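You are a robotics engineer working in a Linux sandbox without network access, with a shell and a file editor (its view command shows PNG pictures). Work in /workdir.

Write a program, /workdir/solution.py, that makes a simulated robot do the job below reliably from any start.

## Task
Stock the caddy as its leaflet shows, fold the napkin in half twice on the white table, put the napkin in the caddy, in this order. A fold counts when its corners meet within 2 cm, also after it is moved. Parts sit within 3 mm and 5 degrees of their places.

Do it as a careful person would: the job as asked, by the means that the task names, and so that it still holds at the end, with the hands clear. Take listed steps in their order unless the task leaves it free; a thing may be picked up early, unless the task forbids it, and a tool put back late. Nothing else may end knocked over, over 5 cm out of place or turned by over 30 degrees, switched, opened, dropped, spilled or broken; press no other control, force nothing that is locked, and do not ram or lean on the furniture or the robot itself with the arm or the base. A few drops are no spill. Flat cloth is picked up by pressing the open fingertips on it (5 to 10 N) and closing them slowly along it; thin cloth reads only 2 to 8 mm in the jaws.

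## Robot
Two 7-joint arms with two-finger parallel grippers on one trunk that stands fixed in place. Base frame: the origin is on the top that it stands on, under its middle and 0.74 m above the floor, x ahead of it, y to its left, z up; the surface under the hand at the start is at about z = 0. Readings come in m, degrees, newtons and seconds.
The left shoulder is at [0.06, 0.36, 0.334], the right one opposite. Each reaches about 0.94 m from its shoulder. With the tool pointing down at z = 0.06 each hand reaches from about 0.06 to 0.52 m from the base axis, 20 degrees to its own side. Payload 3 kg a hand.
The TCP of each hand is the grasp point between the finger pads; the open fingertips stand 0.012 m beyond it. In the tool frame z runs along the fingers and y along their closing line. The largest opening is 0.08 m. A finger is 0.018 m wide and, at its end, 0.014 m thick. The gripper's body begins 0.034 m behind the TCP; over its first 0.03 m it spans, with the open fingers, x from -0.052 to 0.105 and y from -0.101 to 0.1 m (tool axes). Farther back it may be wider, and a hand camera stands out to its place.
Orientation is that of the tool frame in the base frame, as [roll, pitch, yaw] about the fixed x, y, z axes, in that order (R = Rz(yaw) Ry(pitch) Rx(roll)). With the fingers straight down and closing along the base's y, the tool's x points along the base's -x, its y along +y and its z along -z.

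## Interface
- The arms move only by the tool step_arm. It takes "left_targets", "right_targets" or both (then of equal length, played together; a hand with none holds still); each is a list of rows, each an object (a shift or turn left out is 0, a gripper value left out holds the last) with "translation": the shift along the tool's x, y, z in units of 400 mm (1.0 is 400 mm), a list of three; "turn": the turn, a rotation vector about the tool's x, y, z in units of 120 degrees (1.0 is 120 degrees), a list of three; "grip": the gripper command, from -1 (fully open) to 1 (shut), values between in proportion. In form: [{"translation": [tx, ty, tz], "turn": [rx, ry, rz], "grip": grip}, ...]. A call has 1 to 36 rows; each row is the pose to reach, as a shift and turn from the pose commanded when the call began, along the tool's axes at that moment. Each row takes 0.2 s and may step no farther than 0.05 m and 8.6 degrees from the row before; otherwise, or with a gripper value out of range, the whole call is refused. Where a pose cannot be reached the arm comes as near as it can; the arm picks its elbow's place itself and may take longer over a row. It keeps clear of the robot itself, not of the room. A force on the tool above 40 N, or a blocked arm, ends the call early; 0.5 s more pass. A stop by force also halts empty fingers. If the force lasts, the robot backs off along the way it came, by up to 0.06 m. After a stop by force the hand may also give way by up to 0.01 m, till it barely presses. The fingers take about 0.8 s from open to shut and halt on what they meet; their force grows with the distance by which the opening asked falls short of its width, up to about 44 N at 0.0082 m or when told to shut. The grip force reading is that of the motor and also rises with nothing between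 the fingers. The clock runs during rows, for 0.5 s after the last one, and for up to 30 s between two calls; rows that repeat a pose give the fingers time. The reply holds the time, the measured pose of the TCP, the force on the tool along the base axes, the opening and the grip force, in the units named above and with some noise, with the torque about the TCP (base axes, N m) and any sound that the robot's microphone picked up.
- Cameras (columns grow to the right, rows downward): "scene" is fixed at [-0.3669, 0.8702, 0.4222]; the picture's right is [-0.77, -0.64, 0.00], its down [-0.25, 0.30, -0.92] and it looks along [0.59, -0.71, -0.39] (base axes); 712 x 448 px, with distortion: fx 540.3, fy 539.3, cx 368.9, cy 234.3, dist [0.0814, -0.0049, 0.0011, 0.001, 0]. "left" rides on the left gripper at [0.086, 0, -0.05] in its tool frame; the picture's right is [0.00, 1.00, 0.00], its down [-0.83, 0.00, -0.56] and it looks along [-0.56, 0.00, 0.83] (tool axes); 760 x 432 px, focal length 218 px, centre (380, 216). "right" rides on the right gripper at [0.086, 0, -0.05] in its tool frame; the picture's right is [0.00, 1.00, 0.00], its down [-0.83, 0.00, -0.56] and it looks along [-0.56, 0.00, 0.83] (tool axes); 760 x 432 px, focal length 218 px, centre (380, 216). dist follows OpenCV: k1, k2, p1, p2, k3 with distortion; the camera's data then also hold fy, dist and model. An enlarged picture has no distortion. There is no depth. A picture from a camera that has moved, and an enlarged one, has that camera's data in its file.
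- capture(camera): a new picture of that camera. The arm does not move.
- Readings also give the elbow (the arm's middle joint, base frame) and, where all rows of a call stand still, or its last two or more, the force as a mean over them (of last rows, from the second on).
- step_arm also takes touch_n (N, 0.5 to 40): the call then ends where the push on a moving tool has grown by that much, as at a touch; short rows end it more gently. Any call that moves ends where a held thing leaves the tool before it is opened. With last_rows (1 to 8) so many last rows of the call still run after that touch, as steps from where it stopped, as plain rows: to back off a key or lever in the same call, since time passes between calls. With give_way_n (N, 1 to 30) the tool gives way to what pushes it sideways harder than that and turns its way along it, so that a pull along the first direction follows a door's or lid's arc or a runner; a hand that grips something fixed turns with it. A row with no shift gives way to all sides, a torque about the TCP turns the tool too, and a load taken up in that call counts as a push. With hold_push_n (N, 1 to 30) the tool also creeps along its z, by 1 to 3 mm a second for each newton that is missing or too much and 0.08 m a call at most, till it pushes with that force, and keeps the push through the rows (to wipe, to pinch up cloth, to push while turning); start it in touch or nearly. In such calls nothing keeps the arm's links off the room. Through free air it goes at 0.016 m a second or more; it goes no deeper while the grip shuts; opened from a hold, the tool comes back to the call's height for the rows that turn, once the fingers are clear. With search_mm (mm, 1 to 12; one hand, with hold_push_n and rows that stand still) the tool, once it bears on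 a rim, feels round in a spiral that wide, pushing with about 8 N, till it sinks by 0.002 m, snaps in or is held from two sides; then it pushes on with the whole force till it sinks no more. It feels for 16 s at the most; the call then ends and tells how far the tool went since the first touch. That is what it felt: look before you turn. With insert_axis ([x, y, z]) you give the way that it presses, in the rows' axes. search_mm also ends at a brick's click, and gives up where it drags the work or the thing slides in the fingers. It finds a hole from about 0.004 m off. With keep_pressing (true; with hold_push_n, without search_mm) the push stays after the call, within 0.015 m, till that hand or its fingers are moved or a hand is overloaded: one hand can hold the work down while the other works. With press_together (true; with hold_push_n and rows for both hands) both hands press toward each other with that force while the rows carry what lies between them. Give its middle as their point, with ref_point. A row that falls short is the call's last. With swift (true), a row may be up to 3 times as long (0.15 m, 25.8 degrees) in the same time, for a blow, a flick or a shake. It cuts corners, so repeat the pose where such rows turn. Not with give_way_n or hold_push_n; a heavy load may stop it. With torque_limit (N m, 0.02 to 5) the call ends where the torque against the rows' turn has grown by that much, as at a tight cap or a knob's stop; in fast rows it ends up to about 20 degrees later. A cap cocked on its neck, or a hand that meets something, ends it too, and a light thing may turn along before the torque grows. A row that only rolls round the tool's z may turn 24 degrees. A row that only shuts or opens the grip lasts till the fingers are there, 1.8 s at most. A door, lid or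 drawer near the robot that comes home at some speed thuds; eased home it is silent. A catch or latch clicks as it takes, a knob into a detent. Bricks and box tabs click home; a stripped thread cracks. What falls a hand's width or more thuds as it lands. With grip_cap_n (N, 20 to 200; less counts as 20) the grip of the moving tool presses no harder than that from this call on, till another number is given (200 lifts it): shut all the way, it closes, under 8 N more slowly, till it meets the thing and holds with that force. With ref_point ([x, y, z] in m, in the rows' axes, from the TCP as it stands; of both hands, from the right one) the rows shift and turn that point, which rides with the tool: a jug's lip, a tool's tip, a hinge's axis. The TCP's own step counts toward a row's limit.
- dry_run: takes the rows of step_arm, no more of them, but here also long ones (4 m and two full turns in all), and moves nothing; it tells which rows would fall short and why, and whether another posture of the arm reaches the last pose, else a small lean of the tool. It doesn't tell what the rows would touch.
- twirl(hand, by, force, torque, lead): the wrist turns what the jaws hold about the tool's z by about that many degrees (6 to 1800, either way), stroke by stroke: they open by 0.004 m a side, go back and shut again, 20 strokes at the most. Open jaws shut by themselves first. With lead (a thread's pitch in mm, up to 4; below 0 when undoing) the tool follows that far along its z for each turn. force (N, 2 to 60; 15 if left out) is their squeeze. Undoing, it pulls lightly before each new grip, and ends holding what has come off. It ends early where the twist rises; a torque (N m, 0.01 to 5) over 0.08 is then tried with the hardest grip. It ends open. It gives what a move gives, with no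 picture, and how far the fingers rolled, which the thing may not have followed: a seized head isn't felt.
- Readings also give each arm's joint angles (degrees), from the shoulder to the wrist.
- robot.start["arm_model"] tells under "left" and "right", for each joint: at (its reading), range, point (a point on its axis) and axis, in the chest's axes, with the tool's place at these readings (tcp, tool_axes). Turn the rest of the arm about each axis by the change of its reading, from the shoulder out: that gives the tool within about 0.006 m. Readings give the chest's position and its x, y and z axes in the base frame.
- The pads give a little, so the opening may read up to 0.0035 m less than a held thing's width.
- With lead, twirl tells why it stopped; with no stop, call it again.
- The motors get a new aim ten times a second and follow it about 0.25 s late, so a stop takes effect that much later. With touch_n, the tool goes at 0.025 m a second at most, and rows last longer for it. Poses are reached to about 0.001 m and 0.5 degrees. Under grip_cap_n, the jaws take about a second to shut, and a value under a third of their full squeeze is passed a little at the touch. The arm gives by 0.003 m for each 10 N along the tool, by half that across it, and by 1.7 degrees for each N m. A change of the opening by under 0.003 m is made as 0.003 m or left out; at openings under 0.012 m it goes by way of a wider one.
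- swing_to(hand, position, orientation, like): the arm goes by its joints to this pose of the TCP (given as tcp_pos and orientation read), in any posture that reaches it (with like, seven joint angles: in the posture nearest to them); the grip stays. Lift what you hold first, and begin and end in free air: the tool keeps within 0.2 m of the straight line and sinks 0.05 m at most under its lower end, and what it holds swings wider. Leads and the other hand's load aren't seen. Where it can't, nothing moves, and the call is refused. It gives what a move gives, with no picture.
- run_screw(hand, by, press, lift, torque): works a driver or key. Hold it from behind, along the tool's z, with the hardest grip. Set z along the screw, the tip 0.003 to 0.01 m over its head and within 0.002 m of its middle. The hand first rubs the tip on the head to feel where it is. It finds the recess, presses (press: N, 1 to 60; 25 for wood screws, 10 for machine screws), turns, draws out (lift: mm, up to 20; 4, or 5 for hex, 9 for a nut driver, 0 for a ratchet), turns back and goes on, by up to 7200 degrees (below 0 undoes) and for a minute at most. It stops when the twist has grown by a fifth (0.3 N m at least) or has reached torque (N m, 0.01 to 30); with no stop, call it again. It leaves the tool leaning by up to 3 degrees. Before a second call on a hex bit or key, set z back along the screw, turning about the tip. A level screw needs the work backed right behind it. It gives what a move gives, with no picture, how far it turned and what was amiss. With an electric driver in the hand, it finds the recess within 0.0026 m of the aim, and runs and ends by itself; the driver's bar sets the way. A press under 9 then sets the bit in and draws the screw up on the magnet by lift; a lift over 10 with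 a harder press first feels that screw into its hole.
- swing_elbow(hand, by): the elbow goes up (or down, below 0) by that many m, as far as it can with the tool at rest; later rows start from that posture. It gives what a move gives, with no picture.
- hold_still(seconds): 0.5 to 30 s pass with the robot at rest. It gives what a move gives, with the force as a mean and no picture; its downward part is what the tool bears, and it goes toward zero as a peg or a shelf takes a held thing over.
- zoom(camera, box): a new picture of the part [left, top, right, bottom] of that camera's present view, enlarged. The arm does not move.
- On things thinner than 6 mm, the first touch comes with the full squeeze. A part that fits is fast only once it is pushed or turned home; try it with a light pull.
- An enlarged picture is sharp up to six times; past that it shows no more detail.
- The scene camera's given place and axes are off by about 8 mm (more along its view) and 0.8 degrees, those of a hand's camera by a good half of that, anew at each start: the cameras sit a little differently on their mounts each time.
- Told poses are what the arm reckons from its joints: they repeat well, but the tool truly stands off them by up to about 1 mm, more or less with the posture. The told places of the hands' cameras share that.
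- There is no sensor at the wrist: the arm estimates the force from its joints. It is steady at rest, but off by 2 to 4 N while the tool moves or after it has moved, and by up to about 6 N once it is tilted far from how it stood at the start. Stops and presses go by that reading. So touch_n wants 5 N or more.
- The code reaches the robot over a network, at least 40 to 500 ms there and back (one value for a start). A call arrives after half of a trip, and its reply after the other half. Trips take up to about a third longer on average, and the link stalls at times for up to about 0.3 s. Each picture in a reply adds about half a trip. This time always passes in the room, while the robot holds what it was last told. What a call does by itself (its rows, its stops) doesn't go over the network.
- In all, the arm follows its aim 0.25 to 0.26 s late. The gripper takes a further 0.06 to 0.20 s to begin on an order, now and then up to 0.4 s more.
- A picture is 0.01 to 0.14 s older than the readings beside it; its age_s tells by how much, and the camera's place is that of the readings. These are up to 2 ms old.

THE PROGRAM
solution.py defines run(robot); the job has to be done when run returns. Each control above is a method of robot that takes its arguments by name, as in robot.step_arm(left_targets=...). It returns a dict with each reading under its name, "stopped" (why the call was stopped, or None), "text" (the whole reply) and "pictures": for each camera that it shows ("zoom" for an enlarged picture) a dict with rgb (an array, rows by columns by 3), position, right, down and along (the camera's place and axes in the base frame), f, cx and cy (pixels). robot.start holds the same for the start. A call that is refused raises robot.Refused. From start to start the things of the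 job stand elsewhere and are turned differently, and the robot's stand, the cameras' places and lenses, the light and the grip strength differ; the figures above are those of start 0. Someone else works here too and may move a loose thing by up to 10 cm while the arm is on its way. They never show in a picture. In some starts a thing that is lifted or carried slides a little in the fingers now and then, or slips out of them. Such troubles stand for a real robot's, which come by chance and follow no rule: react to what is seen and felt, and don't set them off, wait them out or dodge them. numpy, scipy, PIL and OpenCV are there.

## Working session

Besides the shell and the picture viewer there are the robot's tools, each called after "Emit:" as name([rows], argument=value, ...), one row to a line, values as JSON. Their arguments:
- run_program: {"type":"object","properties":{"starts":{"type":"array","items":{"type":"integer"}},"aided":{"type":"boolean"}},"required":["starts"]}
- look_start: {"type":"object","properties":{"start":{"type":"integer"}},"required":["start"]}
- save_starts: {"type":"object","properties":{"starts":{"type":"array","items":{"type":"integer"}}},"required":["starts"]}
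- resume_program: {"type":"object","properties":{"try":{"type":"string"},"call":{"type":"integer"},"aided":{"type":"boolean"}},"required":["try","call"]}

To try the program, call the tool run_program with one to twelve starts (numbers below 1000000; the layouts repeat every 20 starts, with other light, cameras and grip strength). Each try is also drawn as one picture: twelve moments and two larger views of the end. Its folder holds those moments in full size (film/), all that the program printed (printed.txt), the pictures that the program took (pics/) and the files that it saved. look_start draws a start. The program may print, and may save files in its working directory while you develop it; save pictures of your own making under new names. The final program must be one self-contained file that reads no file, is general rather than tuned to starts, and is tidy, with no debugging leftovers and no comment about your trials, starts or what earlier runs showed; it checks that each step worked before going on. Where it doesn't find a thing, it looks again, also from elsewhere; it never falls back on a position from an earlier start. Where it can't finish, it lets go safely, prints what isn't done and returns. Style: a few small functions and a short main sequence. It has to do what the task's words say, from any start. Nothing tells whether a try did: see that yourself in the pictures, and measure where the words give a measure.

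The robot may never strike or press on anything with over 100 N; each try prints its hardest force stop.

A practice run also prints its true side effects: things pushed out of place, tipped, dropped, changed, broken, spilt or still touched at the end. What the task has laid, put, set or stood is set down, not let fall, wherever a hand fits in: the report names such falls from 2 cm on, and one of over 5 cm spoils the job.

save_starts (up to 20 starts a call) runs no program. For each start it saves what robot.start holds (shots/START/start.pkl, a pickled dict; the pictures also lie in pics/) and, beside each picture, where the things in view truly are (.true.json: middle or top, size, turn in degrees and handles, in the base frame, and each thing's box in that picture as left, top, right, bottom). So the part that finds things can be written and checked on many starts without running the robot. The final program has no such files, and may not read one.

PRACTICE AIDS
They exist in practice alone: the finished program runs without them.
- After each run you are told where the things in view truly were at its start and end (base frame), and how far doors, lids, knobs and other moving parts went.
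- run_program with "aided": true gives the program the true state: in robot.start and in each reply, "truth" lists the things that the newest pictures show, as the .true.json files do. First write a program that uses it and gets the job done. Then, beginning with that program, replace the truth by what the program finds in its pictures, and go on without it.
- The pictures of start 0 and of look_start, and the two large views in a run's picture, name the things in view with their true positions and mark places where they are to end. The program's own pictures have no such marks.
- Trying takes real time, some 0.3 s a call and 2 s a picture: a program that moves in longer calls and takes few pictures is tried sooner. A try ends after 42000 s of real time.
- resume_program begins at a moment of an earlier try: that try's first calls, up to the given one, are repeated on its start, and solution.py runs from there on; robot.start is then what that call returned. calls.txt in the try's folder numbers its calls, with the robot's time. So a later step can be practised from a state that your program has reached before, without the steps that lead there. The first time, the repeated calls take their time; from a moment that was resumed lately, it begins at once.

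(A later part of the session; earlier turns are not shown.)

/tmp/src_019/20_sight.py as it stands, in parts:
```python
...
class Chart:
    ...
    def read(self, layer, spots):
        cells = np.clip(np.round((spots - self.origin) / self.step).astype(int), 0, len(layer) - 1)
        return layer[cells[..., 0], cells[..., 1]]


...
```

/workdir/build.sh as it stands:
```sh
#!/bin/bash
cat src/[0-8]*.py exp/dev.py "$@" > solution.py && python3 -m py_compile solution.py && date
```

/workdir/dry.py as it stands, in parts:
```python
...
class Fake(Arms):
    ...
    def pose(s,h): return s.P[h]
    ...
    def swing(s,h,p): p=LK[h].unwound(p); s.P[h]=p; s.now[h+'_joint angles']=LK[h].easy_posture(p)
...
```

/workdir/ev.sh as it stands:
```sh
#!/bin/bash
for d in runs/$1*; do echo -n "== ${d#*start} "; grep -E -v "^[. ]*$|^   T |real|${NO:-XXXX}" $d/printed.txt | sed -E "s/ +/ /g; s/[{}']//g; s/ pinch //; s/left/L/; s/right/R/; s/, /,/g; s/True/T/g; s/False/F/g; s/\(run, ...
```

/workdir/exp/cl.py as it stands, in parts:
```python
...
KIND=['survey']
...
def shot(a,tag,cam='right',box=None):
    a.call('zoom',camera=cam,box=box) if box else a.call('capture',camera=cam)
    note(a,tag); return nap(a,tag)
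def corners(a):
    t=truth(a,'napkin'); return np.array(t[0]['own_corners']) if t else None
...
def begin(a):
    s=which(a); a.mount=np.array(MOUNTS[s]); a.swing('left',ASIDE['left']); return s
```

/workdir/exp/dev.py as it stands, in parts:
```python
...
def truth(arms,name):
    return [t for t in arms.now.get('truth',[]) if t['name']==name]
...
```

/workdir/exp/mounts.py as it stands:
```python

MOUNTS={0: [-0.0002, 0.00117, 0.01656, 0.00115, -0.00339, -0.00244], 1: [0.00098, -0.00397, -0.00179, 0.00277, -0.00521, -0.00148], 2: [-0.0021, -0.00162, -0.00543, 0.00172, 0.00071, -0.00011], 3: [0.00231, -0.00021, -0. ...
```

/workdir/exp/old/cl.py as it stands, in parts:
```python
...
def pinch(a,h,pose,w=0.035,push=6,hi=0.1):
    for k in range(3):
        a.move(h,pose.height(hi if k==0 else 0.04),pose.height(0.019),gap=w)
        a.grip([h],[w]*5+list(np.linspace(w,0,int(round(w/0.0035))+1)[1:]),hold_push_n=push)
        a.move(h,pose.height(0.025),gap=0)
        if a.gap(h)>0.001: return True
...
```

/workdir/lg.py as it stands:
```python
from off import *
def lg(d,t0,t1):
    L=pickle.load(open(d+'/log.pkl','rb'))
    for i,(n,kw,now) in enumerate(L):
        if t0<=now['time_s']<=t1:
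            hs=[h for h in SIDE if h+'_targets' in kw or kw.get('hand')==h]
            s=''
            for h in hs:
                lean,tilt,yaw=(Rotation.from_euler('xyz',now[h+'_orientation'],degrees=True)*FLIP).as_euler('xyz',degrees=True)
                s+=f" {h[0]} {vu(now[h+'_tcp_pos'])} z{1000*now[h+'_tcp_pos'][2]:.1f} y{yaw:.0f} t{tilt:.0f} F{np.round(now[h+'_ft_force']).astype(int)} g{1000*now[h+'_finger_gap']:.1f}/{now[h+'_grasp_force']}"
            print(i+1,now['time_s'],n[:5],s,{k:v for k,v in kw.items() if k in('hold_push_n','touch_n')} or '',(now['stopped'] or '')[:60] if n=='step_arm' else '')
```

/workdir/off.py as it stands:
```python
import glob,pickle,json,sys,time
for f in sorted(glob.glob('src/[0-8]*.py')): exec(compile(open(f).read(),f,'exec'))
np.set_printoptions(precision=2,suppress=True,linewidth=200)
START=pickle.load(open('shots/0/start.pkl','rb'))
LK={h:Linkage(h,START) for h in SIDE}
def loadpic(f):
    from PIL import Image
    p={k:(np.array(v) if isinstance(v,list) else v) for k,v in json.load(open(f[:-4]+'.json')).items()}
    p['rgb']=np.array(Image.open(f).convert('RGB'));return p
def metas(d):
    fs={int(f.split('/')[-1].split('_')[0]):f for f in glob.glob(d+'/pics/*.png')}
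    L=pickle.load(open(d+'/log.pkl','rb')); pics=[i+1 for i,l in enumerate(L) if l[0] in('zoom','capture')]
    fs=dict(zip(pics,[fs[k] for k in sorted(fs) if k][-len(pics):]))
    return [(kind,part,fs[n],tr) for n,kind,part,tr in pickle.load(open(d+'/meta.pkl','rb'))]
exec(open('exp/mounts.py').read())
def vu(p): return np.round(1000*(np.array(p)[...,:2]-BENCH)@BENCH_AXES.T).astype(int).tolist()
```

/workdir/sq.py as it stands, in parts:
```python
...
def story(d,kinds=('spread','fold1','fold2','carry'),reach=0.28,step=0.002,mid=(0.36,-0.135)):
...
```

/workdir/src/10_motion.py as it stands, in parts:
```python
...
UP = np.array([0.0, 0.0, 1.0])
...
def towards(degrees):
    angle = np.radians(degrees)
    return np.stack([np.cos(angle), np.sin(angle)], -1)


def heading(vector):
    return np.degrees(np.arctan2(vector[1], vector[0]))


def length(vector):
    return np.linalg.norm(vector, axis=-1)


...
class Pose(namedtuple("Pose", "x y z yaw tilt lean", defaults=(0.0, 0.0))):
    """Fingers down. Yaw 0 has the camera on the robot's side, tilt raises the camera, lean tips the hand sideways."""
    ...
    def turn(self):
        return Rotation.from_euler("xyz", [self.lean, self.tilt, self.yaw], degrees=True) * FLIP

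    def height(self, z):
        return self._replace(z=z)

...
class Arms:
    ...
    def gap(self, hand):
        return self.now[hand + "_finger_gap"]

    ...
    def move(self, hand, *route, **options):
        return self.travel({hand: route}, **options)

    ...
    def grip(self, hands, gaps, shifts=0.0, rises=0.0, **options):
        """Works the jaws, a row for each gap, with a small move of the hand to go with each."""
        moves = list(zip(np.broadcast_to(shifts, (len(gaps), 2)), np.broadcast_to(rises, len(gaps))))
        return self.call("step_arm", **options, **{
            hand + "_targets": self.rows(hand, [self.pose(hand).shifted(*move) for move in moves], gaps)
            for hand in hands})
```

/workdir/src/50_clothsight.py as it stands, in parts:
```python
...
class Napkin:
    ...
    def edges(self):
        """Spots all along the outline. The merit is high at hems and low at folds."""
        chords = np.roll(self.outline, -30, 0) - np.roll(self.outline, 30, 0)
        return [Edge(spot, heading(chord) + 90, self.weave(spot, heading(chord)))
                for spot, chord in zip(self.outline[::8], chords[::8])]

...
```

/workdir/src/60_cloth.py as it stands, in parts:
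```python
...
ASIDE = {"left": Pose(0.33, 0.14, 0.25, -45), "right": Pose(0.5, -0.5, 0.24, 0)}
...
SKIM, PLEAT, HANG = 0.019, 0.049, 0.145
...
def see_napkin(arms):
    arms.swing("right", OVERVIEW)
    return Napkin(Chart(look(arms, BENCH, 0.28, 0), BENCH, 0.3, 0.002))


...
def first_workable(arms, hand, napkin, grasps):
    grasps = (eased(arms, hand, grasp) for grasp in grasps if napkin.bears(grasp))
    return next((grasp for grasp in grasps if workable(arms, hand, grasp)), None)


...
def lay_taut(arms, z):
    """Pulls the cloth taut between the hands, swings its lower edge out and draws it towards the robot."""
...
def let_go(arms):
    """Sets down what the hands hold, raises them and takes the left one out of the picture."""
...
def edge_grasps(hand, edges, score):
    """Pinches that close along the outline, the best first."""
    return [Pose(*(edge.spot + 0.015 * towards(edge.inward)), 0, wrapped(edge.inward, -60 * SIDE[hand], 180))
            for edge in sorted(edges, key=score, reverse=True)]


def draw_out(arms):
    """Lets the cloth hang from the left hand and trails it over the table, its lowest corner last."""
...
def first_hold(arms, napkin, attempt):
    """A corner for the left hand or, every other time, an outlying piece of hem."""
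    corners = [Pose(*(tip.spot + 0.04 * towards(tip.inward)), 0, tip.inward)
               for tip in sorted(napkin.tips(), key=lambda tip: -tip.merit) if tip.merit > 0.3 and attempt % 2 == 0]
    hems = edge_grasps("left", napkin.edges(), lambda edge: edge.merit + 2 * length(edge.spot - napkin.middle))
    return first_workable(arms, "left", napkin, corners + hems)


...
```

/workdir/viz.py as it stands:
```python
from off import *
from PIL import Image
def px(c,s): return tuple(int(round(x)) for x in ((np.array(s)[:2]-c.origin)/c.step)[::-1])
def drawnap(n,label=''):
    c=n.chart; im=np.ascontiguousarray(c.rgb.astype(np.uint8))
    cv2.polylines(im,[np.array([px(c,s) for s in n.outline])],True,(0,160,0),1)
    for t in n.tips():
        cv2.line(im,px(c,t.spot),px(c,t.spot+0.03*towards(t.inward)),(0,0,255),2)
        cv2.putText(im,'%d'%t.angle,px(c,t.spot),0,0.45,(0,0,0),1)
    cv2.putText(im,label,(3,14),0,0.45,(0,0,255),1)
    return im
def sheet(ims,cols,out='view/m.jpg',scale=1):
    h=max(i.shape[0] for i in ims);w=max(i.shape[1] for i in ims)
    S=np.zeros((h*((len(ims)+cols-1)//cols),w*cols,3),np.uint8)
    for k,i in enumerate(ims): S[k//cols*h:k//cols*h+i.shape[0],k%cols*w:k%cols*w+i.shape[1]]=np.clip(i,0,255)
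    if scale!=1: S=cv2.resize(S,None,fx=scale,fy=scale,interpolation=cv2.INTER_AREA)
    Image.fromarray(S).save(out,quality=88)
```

Emit:
run_program(starts=[6,7,8,9,10,11], aided=true)

```text
start 6: the program ran to its end; ended at 159 s after 57 calls; force stops 0; side effects: tc napkin is still touched; picture: runs/039_start6/film.png
truly, at the start (base frame, m): white salt shaker middle [0.402, -0.447, 0.04], turned 90.0 degrees; black pepper shaker middle [0.402, -0.52, 0.04], turned 90.0 degrees; hot sauce bottle middle [0.402, -0.593, 0.064], turned -90.0 degrees; honey pot middle [0.328, -0.56, 0.031], turned 90.0 degrees; honey pot lid middle [0.328, -0.48, 0.021], turned 90.0 degrees; steel shaker cap middle [0.254, -0.447, 0.014], turned 90.0 degrees; steel shaker cap middle [0.254, -0.52, 0.014], turned 90.0 degrees; black sauce cap middle [0.254, -0.593, 0.015], turned 90.0 degrees; napkin middle [0.411, -0.239, 0.024], its own corners [[0.364, -0.354, 0.004], [0.411, -0.261, 0.001], [0.502, -0.132, 0.001], [0.342, -0.228, 0.006]], 22% lying open; white table top [0.365, -0.085, 0.0], turned -90.0 degrees; caddy top [0.328, -0.52, 0.006], turned -90.0 degrees; wooden table caddy middle [0.357, -0.52, 0.011], turned -90.0 degrees; leaflet middle [0.67, 0.295, 0.133], turned -87.0 degrees
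truly, at the end (base frame, m): white salt shaker middle [0.402, -0.447, 0.04], turned 90.0 degrees; black pepper shaker middle [0.402, -0.52, 0.04], turned 90.0 degrees; hot sauce bottle middle [0.402, -0.593, 0.064], turned -90.0 degrees; honey pot middle [0.328, -0.56, 0.031], turned 90.0 degrees; honey pot lid middle [0.328, -0.48, 0.021], turned 90.0 degrees; steel shaker cap middle [0.254, -0.447, 0.014], turned 90.0 degrees; steel shaker cap middle [0.254, -0.52, 0.014], turned 90.0 degrees; black sauce cap middle [0.254, -0.593, 0.015], turned 90.0 degrees; napkin middle [0.381, 0.042, 0.018], its own corners [[0.446, -0.109, 0.003], [0.392, -0.072, 0.001], [0.344, 0.057, 0.017], [0.419, 0.05, 0.028]], 28% lying open; white table top [0.365, -0.085, 0.0], turned -90.0 degrees; caddy top [0.328, -0.52, 0.006], turned -90.0 degrees; folded beige shorts middle [0.346, 0.325, 0.024], turned -89.0 degrees; folded grey shorts middle [0.338, 0.322, 0.008], turned -91.0 degrees; blue shorts middle [0.334, 0.352, 0.04], its own corners (two of the hem, then the upper outer ends) [[0.391, 0.168, 0.034], [0.407, 0.186, 0.042], [0.487, 0.3, 0.033], [0.487, 0.289, 0.042]], the middle of its top edge [0.495, 0.48, 0.048], 33% lying open; wooden table caddy middle [0.357, -0.52, 0.011], turned -90.0 degrees; leaflet middle [0.67, 0.295, 0.133], turned -87.0 degrees

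start 7: the program ran to its end; ended at 149 s after 51 calls; force stops 0; side effects: tc napkin is still touched; picture: runs/039_start7/film.png
truly, at the start (base frame, m): white salt shaker middle [0.402, -0.447, 0.04], turned 90.0 degrees; black pepper shaker middle [0.402, -0.52, 0.04], turned 90.0 degrees; hot sauce bottle middle [0.402, -0.593, 0.064], turned -90.0 degrees; honey pot middle [0.328, -0.56, 0.031], turned 90.0 degrees; honey pot lid middle [0.328, -0.48, 0.021], turned 90.0 degrees; steel shaker cap middle [0.254, -0.447, 0.014], turned 90.0 degrees; steel shaker cap middle [0.254, -0.52, 0.014], turned 90.0 degrees; black sauce cap middle [0.254, -0.593, 0.015], turned 90.0 degrees; napkin middle [0.411, -0.239, 0.024], its own corners [[0.364, -0.354, 0.004], [0.411, -0.261, 0.001], [0.502, -0.132, 0.001], [0.342, -0.228, 0.006]], 22% lying open; white table top [0.365, -0.085, 0.0], turned -90.0 degrees; caddy top [0.328, -0.52, 0.006], turned -90.0 degrees; wooden table caddy middle [0.357, -0.52, 0.011], turned -90.0 degrees; leaflet middle [0.639, 0.263, 0.133], turned -93.0 degrees
truly, at the end (base frame, m): white salt shaker middle [0.402, -0.447, 0.04], turned 90.0 degrees; black pepper shaker middle [0.402, -0.52, 0.04], turned 90.0 degrees; hot sauce bottle middle [0.402, -0.593, 0.064], turned -90.0 degrees; honey pot middle [0.328, -0.56, 0.031], turned 90.0 degrees; honey pot lid middle [0.328, -0.48, 0.021], turned 90.0 degrees; steel shaker cap middle [0.254, -0.447, 0.014], turned 90.0 degrees; steel shaker cap middle [0.254, -0.52, 0.014], turned 90.0 degrees; black sauce cap middle [0.254, -0.593, 0.015], turned 90.0 degrees; napkin middle [0.343, 0.055, 0.018], its own corners [[0.372, -0.121, 0.001],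 [0.414, -0.024, 0.001], [0.328, 0.173, 0.028], [0.353, 0.024, 0.013]], 28% lying open; white table top [0.365, -0.085, 0.0], turned -90.0 degrees; caddy top [0.328, -0.52, 0.006], turned -90.0 degrees; folded beige shorts middle [0.346, 0.325, 0.024], turned -89.0 degrees; folded grey shorts middle [0.338, 0.322, 0.008], turned -91.0 degrees; blue shorts middle [0.334, 0.352, 0.04], its own corners (two of the hem, then the upper outer ends) [[0.391, 0.168, 0.034], [0.407, 0.186, 0.042], [0.487, 0.3, 0.033], [0.487, 0.289, 0.042]], the middle of its top edge [0.495, 0.48, 0.048], 33% lying open; wooden table caddy middle [0.357, -0.52, 0.011], turned -90.0 degrees; leaflet middle [0.639, 0.263, 0.133], turned -93.0 degrees

start 8: the program ran to its end; ended at 171 s after 58 calls; force stops 0; side effects: tc napkin is still touched; picture: runs/039_start8/film.png
truly, at the start (base frame, m): white salt shaker middle [0.402, -0.447, 0.04], turned 90.0 degrees; black pepper shaker middle [0.402, -0.52, 0.04], turned 90.0 degrees; hot sauce bottle middle [0.402, -0.593, 0.064], turned -90.0 degrees; honey pot middle [0.328, -0.56, 0.031], turned 90.0 degrees; honey pot lid middle [0.328, -0.48, 0.021], turned 90.0 degrees; steel shaker cap middle [0.254, -0.447, 0.014], turned 90.0 degrees; black sauce cap middle [0.254, -0.593, 0.015], turned 90.0 degrees; napkin middle [0.411, -0.239, 0.024], its own corners [[0.364, -0.354, 0.004], [0.411, -0.261, 0.001], [0.502, -0.132, 0.001], [0.342, -0.228, 0.006]], 22% lying open; white table top [0.365, -0.085, 0.0], turned -90.0 degrees; caddy top [0.328, -0.52, 0.006], turned -90.0 degrees; wooden table caddy middle [0.357, -0.52, 0.011], turned -90.0 degrees; leaflet middle [0.66, 0.186, 0.133], turned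 -88.0 degrees
truly, at the end (base frame, m): white salt shaker middle [0.402, -0.447, 0.04], turned 90.0 degrees; black pepper shaker middle [0.402, -0.52, 0.04], turned 90.0 degrees; hot sauce bottle middle [0.402, -0.593, 0.064], turned -90.0 degrees; honey pot middle [0.328, -0.56, 0.031], turned 90.0 degrees; honey pot lid middle [0.328, -0.48, 0.021], turned 90.0 degrees; steel shaker cap middle [0.254, -0.447, 0.014], turned 90.0 degrees; steel shaker cap middle [0.254, -0.52, 0.014], turned 90.0 degrees; black sauce cap middle [0.254, -0.593, 0.015], turned 90.0 degrees; napkin middle [0.321, 0.029, 0.014], its own corners [[0.337, -0.15, 0.001], [0.436, -0.034, 0.025], [0.392, 0.068, 0.018], [0.307, 0.026, 0.001]], 39% lying open; white table top [0.365, -0.085, 0.0], turned -90.0 degrees; caddy top [0.328, -0.52, 0.006], turned -90.0 degrees; folded beige shorts middle [0.346, 0.325, 0.024], turned -89.0 degrees; folded grey shorts middle [0.338, 0.322, 0.008], turned -91.0 degrees; blue shorts middle [0.334, 0.352, 0.04], its own corners (two of the hem, then the upper outer ends) [[0.391, 0.169, 0.034], [0.407, 0.186, 0.042], [0.487, 0.3, 0.033], [0.487, 0.289, 0.042]], the middle of its top edge [0.495, 0.48, 0.048], 33% lying open; wooden table caddy middle [0.357, -0.52, 0.011], turned -90.0 degrees; leaflet middle [0.66, 0.186, 0.133], turned -88.0 degrees

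start 9: the program ran to its end; ended at 163 s after 57 calls; force stops 0; side effects: tc napkin is still touched; picture: runs/039_start9/film.png
truly, at the start (base frame, m): white salt shaker middle [0.402, -0.447, 0.04], turned 90.0 degrees; black pepper shaker middle [0.402, -0.52, 0.04], turned 90.0 degrees; hot sauce bottle middle [0.402, -0.593, 0.064], turned -90.0 degrees; honey pot middle [0.328, -0.56, 0.031], turned 90.0 degrees; honey pot lid middle [0.328, -0.48, 0.021], turned 90.0 degrees; steel shaker cap middle [0.254, -0.447, 0.014], turned 90.0 degrees; steel shaker cap middle [0.254, -0.52, 0.014], turned 90.0 degrees; napkin middle [0.411, -0.239, 0.024], its own corners [[0.364, -0.354, 0.004], [0.411, -0.261, 0.001], [0.502, -0.132, 0.001], [0.342, -0.228, 0.006]], 22% lying open; white table top [0.365, -0.085, 0.0], turned -90.0 degrees; caddy top [0.328, -0.52, 0.006], turned -90.0 degrees; wooden table caddy middle [0.357, -0.52, 0.011], turned -90.0 degrees; leaflet middle [0.626, 0.28, 0.133], turned -89.0 degrees
truly, at the end (base frame, m): white salt shaker middle [0.402, -0.447, 0.04], turned 90.0 degrees; black pepper shaker middle [0.402, -0.52, 0.04], turned 90.0 degrees; hot sauce bottle middle [0.402, -0.593, 0.064], turned -90.0 degrees; honey pot middle [0.328, -0.56, 0.031], turned 90.0 degrees; honey pot lid middle [0.328, -0.48, 0.021], turned 90.0 degrees; steel shaker cap middle [0.254, -0.447, 0.014], turned 90.0 degrees; steel shaker cap middle [0.254, -0.52, 0.014], turned 90.0 degrees; black sauce cap middle [0.254, -0.593, 0.015], turned 90.0 degrees; napkin middle [0.398, 0.029, 0.014], its own corners [[0.497, -0.153, 0.001], [0.348, -0.076, 0.001], [0.31, 0.133, 0.025], [0.407, -0.005, 0.001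]], 33% lying open; white table top [0.365, -0.085, 0.0], turned -90.0 degrees; caddy top [0.328, -0.52, 0.006], turned -90.0 degrees; folded beige shorts middle [0.346, 0.325, 0.024], turned -89.0 degrees; blue shorts middle [0.334, 0.352, 0.04], its own corners (two of the hem, then the upper outer ends) [[0.391, 0.168, 0.034], [0.407, 0.186, 0.042], [0.487, 0.3, 0.033], [0.487, 0.289, 0.042]], the middle of its top edge [0.495, 0.48, 0.048], 33% lying open; folded grey shorts middle [0.338, 0.322, 0.008], turned -91.0 degrees; wooden table caddy middle [0.357, -0.52, 0.011], turned -90.0 degrees; leaflet middle [0.626, 0.28, 0.133], turned -89.0 degrees

start 10: the program ran to its end; ended at 19 s after 9 calls; force stops 0; side effects: tc napkin is still touched; picture: runs/039_start10/film.png
truly, at the start (base frame, m): white salt shaker middle [0.402, -0.447, 0.04], turned 90.0 degrees; black pepper shaker middle [0.402, -0.52, 0.04], turned 90.0 degrees; hot sauce bottle middle [0.402, -0.593, 0.064], turned -90.0 degrees; honey pot middle [0.328, -0.56, 0.031], turned 90.0 degrees; honey pot lid middle [0.328, -0.48, 0.021], turned 90.0 degrees; steel shaker cap middle [0.254, -0.447, 0.014], turned 90.0 degrees; steel shaker cap middle [0.254, -0.52, 0.014], turned 90.0 degrees; black sauce cap middle [0.254, -0.593, 0.015], turned 90.0 degrees; napkin middle [0.411, -0.239, 0.024], its own corners [[0.364, -0.354, 0.004], [0.411, -0.261, 0.001], [0.502, -0.132, 0.001], [0.342, -0.228, 0.006]], 22% lying open; white table top [0.365, -0.085, 0.0], turned -90.0 degrees; caddy top [0.328, -0.52, 0.006], turned -90.0 degrees; wooden table caddy middle [0.357, -0.52, 0.011], turned -90.0 degrees
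truly, at the end (base frame, m): white salt shaker middle [0.402, -0.447, 0.04], turned 90.0 degrees; black pepper shaker middle [0.402, -0.52, 0.04], turned 90.0 degrees; hot sauce bottle middle [0.402, -0.593, 0.064], turned -90.0 degrees; honey pot middle [0.328, -0.56, 0.031], turned 90.0 degrees; honey pot lid middle [0.328, -0.48, 0.021], turned 90.0 degrees; steel shaker cap middle [0.254, -0.447, 0.014], turned 90.0 degrees; steel shaker cap middle [0.254, -0.52, 0.014], turned 90.0 degrees; black sauce cap middle [0.254, -0.593, 0.015], turned 90.0 degrees; napkin middle [0.417, -0.24, 0.02], its own corners [[0.362, -0.348, 0.005], [0.411, -0.261, 0.001], [0.519, -0.145, 0.001], [0.341, -0.253, 0.001]], 22% lying open; white table top [0.365, -0.085, 0.0], turned -90.0 degrees; caddy top [0.328, -0.52, 0.006], turned -90.0 degrees; wooden table caddy middle [0.357, -0.52, 0.011], turned -90.0 degrees

start 11: the program ran to its end; ended at 141 s after 51 calls; force stops 0; side effects: tc napkin is still touched; picture: runs/039_start11/film.png
truly, at the start (base frame, m): white salt shaker middle [0.402, -0.447, 0.04], turned 90.0 degrees; black pepper shaker middle [0.402, -0.52, 0.04], turned 90.0 degrees; hot sauce bottle middle [0.402, -0.593, 0.064], turned -90.0 degrees; honey pot middle [0.328, -0.56, 0.031], turned 90.0 degrees; honey pot lid middle [0.328, -0.48, 0.021], turned 90.0 degrees; steel shaker cap middle [0.254, -0.447, 0.014], turned 90.0 degrees; steel shaker cap middle [0.254, -0.52, 0.014], turned 90.0 degrees; black sauce cap middle [0.254, -0.593, 0.015], turned 90.0 degrees; napkin middle [0.411, -0.239, 0.024], its own corners [[0.364, -0.354, 0.004], [0.411, -0.261, 0.001], [0.502, -0.132, 0.001], [0.342, -0.228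, 0.006]], 22% lying open; white table top [0.365, -0.085, 0.0], turned -90.0 degrees; caddy top [0.328, -0.52, 0.006], turned -90.0 degrees; wooden table caddy middle [0.357, -0.52, 0.011], turned -90.0 degrees; leaflet middle [0.65, 0.236, 0.133], turned -101.0 degrees
truly, at the end (base frame, m): white salt shaker middle [0.402, -0.447, 0.04], turned 90.0 degrees; black pepper shaker middle [0.402, -0.52, 0.04], turned 90.0 degrees; hot sauce bottle middle [0.402, -0.593, 0.064], turned -90.0 degrees; honey pot middle [0.328, -0.56, 0.031], turned 90.0 degrees; honey pot lid middle [0.328, -0.48, 0.021], turned 90.0 degrees; steel shaker cap middle [0.254, -0.447, 0.014], turned 90.0 degrees; steel shaker cap middle [0.254, -0.52, 0.014], turned 90.0 degrees; black sauce cap middle [0.254, -0.593, 0.015], turned 90.0 degrees; napkin middle [0.329, 0.066, 0.02], its own corners [[0.335, -0.013, 0.001], [0.428, -0.014, 0.003], [0.333, 0.164, 0.026], [0.302, 0.026, 0.012]], 27% lying open; white table top [0.365, -0.085, 0.0], turned -90.0 degrees; caddy top [0.328, -0.52, 0.006], turned -90.0 degrees; folded beige shorts middle [0.346, 0.325, 0.024], turned -89.0 degrees; blue shorts middle [0.334, 0.352, 0.04], its own corners (two of the hem, then the upper outer ends) [[0.391, 0.168, 0.034], [0.407, 0.186, 0.042], [0.487, 0.3, 0.033], [0.487, 0.289, 0.042]], the middle of its top edge [0.495, 0.48, 0.048], 33% lying open; folded grey shorts middle [0.338, 0.322, 0.008], turned -91.0 degrees; wooden table caddy middle [0.357, -0.52, 0.011], turned -90.0 degrees; leaflet middle [0.65, 0.236, 0.133], turned -101.0 degrees
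```

```bash
cd /workdir; NO='tips' ./ev.sh 039; rm -f view/m.jpg; python3 - <<'EOF'
from sq import *
import re
ims=[]
for s in (6,8,7,9,11):
    d=f'runs/039_start{s}'
    st=story(d,reach=0.2,step=0.002,mid=(0.39,-0.02))[1:]
    txt=open(d+'/printed.txt').read()
    ps=[b.split()[0] for b in txt.split('psi ')[1:] if 'tips' in b]
    row=[]
    for want in ['-135','-90','-45','0','45','90','135','180']:
        if want in ps:
            im=st[ps.index(want)]; cv2.putText(im,f'{want} #{ps.index(want)}',(3,190),0,0.6,(0,0,0),2)
        else: im=np.zeros_like(st[0])
        row.append(im)
    ims+=row
sheet(ims,8,scale=1)
EOF
```

```text
== 10 c 1 0.042 tip [88,-78] -155 g [53,-49] -110;! napkin is not between the fingers;EXC Trouble(the napkin is not between the fingers) [(main,1084),(pinch,767),(shut,744),(check_hold,736)];

== 11 c -1 0.05 tip [90,-76] -155 g [38,-87] -20;(L,[38,-87],-20,0,0.0024) 20 ;psi 180 -230;psi 135 -185;psi -135 55;! L arm cannot make a move safely;psi 0 -50;psi 90 -140;psi -90 40;psi 45 -95;psi -45 -5;

== 6 c 1 0.042 tip [90,-78] -155 g [55,-49] -110;(L,[55,-49],-110,0,0.0014) 18 ;psi 45 -185;psi -45 55;psi 180 -50;psi 135 -95;psi -135 -5;psi 0 -230;psi 90 -140;psi -90 40;

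== 7 c -1 0.042 tip [88,-78] -155 g [44,-85] -20;(L,[44,-85],-20,0,0.0023) 20 ;psi 45 -95;psi -45 -5;psi 180 -230;psi 135 -185;psi -135 55;! L arm cannot make a move safely;psi 0 -50;psi 90 -140;psi -90 40;

== 8 c 1 0.065 tip [89,-77] -155 g [43,-34] -110;(L,[43,-34],-110,0,0.0024) 25 ;psi -45 55;psi 180 -50;psi 135 -95;psi -135 -5;psi 0 -230;psi 90 -140;psi -90 40;psi 45 -185;

== 9 c -1 0.065 tip [90,-76] -154 g [48,-85] -19;(L,[48,-85],-19,0,0.0022) 19 ;psi -45 -5;psi 180 -230;psi 135 -185;psi -135 55;psi 0 -50;psi 90 -140;psi -90 40;psi 45 -95;
```

View /workdir/view/m.jpg

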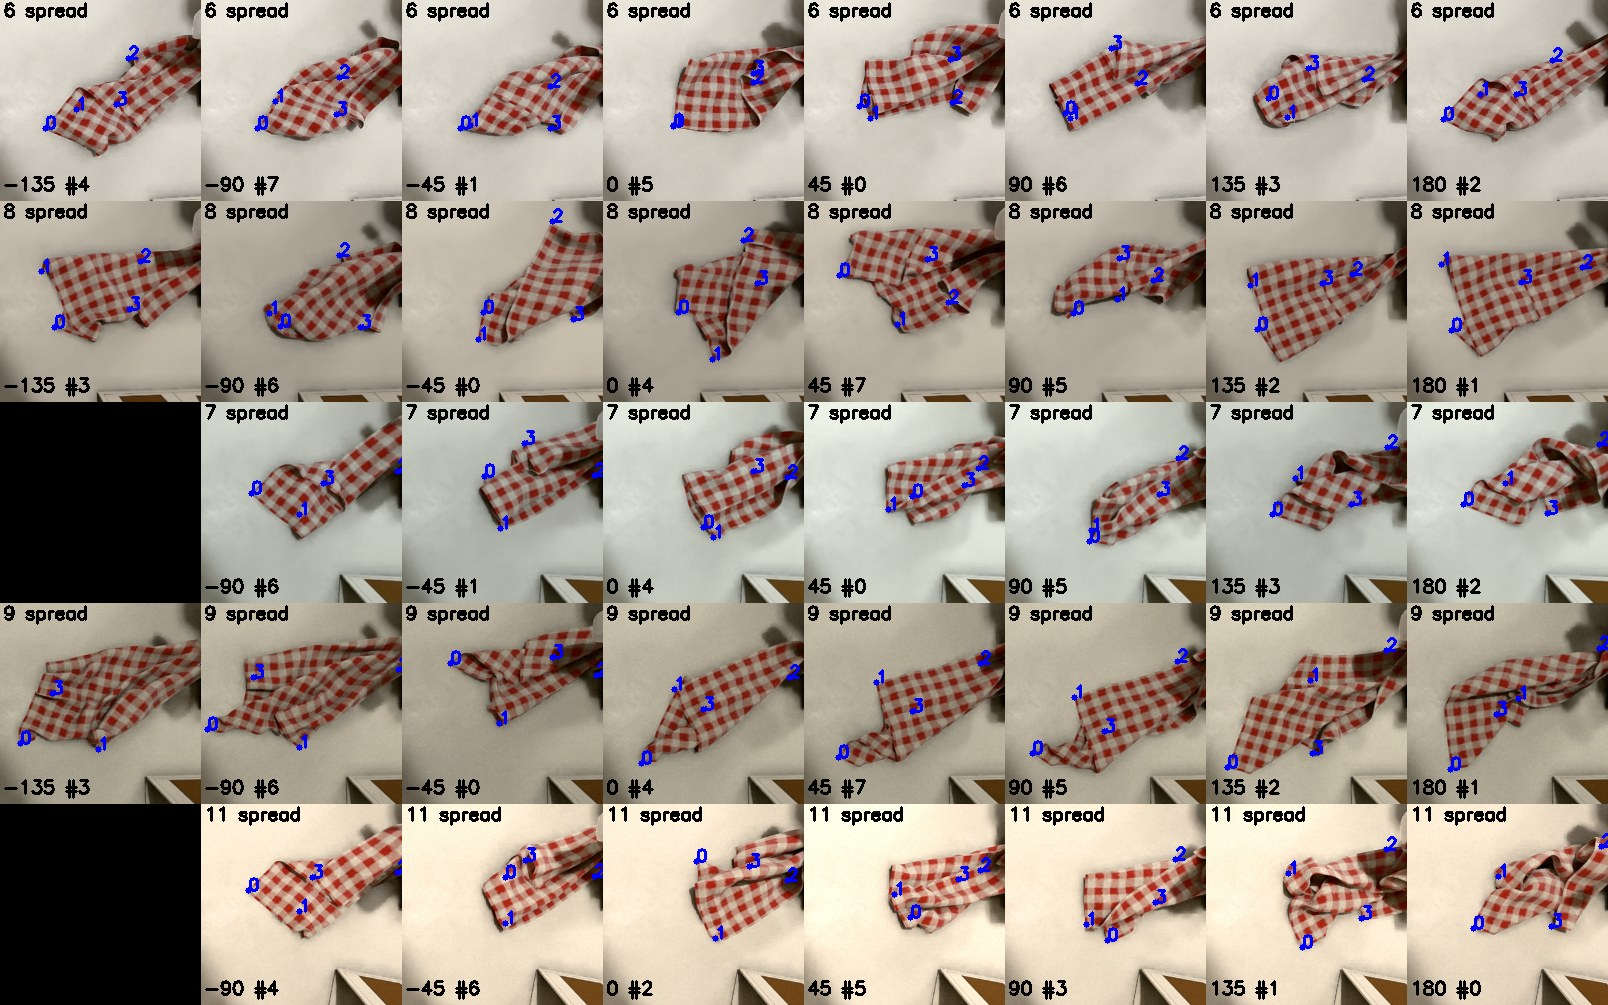

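```bash
cd /workdir; python3 - <<'EOF'
from lg import *
L=pickle.load(open('runs/038_start12/log.pkl','rb'))
for i in range(207,226):
    n,kw,now=L[i]; t=[t for t in now.get('truth',[]) if t['name']=='napkin']
    print(i+1,n[:5],vu(t[0]['own_corners']) if t else None,t[0]['top_z'] if t else '')
print(t[0].keys())
print(L[217][2]['text'][:900])
EOF
```

```text
208 swing [[68, -184], [79, 147], [70, 150], [71, -181]] 0.016
209 step_ [[68, -184], [79, 147], [70, 150], [71, -181]] 0.016
210 step_ [[68, -184], [78, 146], [70, 150], [71, -181]] 0.016
211 step_ [[55, -180], [65, 141], [61, 149], [60, -180]] 0.018
212 step_ [[51, -181], [57, 143], [53, 149], [56, -180]] 0.017
213 step_ [[51, -181], [58, 143], [54, 149], [56, -180]] 0.02
214 step_ [[51, -181], [58, 143], [54, 149], [56, -180]] 0.02
215 swing [[51, -181], [58, 143], [54, 149], [56, -180]] 0.02
216 step_ [[51, -181], [58, 143], [54, 149], [56, -180]] 0.02
217 step_ [[51, -181], [58, 143], [54, 149], [56, -180]] 0.02
218 step_ [[68, -166], [73, 126], [65, 140], [64, -174]] 0.021
219 step_ [[68, -168], [74, 127], [64, 140], [64, -176]] 0.021
220 captu [[68, -168], [74, 127], [64, 140], [64, -176]] 0.021
221 step_ [[68, -168], [73, 128], [64, 140], [64, -176]] 0.021
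222 step_ [[68, -168], [74, 127], [64, 140], [64, -177]] 0.021
223 step_ [[42, -166], [50, 129], [38, 138], [38, -178]] 0.03
224 captu [[42, -166], [50, 129], [38, 138], [38, -178]] 0.03
225 step_ [[56, 6], [63, 22], [-4, 39], [-4, -20]] 0.208
226 captu [[57, 0], [62, 20], [-3, 37], [-4, -20]] 0.208
dict_keys(['name', 'centre', 'corners', 'top_z', 'own_corners', 'lies_open'])
time_s: 372.5
left_tcp_pos: [0.4395, -0.1149, 0.0176]
left_orientation: [-179.8, -32.8, -140.8]
left_ft_force: [-0.8, -0.8, 0.8]
left_mean force: [-2.28, -0.09, 12.46]
left_torque: [0.17, 0.05, -0.06]
left_finger_gap: 0.0117
left_grasp_force: 0.2
left_joint angles: [40.2, 43.0, 5.3, 106.0, 44.0, 44.3, 47.8]
left_elbow: [0.2659, 0.176, 0.5091]
right_tcp_pos: [0.4678, -0.3483, 0.1679]
right_orientation: [-179.9, -0.1, -140.7]
right_ft_force: [-1.1, -0.5, -0.1]
right_mean force: [-1.06, -0.55, -0.18]
right_torque: [0.15, -0.18, 0.04]
right_finger_gap: 0.049
right_grasp_force: 0.1
right_joint angles: [4.6, -6.4, -3.1, 154.4, -1.0, 32.0, -36.9]
right_elbow: [0.1071, -0.361, 0.6569]
left joints allow a turn about the tool's z of: [310.0, -80.0]
chest position: [0.0001, 0.0001, 0.334]
chest axes: [[1.0, 0.0, 0.0], [0.0, 1.0, 0.0], [0.0, 0.0, 1.0]]
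head pan, tilt: [-6.6, 68.9]
stopped in row 15 
```

```bash
cd /workdir && cat > exp/e22.py <<'EOF'
SET=[(2.5,.049,0,0),(14,.049,33,0),(4,.049,0,0),(24,.049,33,0),(8,.049,0,0),(14,.06,33,0),(8,.049,0,.011),(14,.072,33,0),(4,.06,0,.008),(22,.06,33,0),(6,.042,0,0),(14,.049,0,0)]
def cn(a):
    return corners(a)[:,:2]
def triangle(a):
    n=see_napkin(a)
    a.swing('right',ASIDE['right']); pinch(a,{'left':first_hold(a,n,0)}); draw_out(a)
    n=see_napkin(a); c=cn(a); far=c[length(c-a.pose('left').spot).argmax()]
    pinch(a,{'right':first_workable(a,'right',n,edge_grasps('right',n.edges(),lambda e:-length(e.spot-far)))})
    lay_taut(a,0.05); let_go(a); see_napkin(a); a.swing('right',ASIDE['right'])
def main(a):
    global CAP
    CAP=250
    s=begin(a); KIND[0]='spread'; triangle(a)
    for k,(push,w,tilt,rise) in enumerate(np.roll(SET,-2*(s%6),0)):
        c=cn(a); apex=c[[1,3]]; tip=c[0] if c[0][1]<c[2][1] else c[2]
        b=heading(tip-apex.mean(0)); along,inw=towards(b+np.array([0,-90]))
        spot=((apex@along).max()+0.07+0.012*(k%3))*along+((apex@inw).max()+0.022)*inw
        g=Pose(*spot,0,b+90,tilt)
        try:
            if not k: a.swing('left',g.height(0.13)); shot(a,'x','left')
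            a.move('left',g.height(0.04),gap=w); a.move('left',g.height(SKIM+tilt/10000))
            c0=cn(a); f0=a.now['left_ft_force'][2]; down=g.turn.inv().apply(-UP).tolist()
            r=a.grip(['left'],[w]*5+[*np.linspace(w,0.013,int((w-0.013)/0.0034)+1)[1:]],hold_push_n=push,insert_axis=down)
            st=(r['stopped'] or '')[:70]; g1=a.gap('left'); mf=r.get('left_mean force',[0,0,0])[2]
            if 'limit' in st: print('STOP',push,w,st); a.move('left',g.height(0.04)); continue
            c1=cn(a); z=a.pose('left').z
            a.grip(['left'],[max(g1,0.0125)]*2+[0],rises=0.0015+0.0003*push*(not st)+rise)
            if a.now['stopped']: a.grip(['left'],[0])
            g2=a.gap('left'); c2=cn(a); top=truth(a,'napkin')[0]['top_z']
            a.move('left',g.height(z+0.04)); c3=cn(a); g3=a.gap('left'); shot(a,'up','left')
            D=lambda p,q:np.round(1000*(q-p)[[1,3]]@along).astype(int)
            print('RES',push,w,tilt,rise,'f0 %.1f mf %.1f'%(f0,mf),'off',np.round(1000*(c0[1]-c0[3])@np.array([along,inw]).T).astype(int),'gath',D(c0,c1),'shut',D(c1,c2),'lift',D(c2,c3),'g',g1,g2,g3,top,st[10:18])
            a.move('left',g.height(z+0.002))
            a.grip(['left'],[0.014],rises=0.001)
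            a.grip(['left'],[0.014]*3+[*np.linspace(0.02,0.08,11)],hold_push_n=6,insert_axis=down)
            a.move('left',a.pose('left').height(0.04))
        except Trouble: a.move('left',a.pose('left').height(0.05))
    for push in (2,4):
        c=cn(a); apex=c[[1,3]]; way=towards(heading(c[[0,2]].mean(0)-apex.mean(0)))
        g=Pose(*(apex.mean(0)+0.07*way),SKIM,heading(-way))
        a.move('left',g.height(0.04),g,gap=0.02); c0=cn(a)
        a.grip(['left'],[0.02]*13,np.outer([0]*7+[.005,.01,.015,.02,.025,.025],way),hold_push_n=push)
        print('SLIDE',push,np.round(1000*(cn(a)-c0)@way),a.pose('left').z); a.move('left',a.pose('left').height(0.04))
EOF
./build.sh exp/mounts.py exp/cl.py exp/e22.py
```

```text
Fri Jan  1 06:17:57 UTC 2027
```

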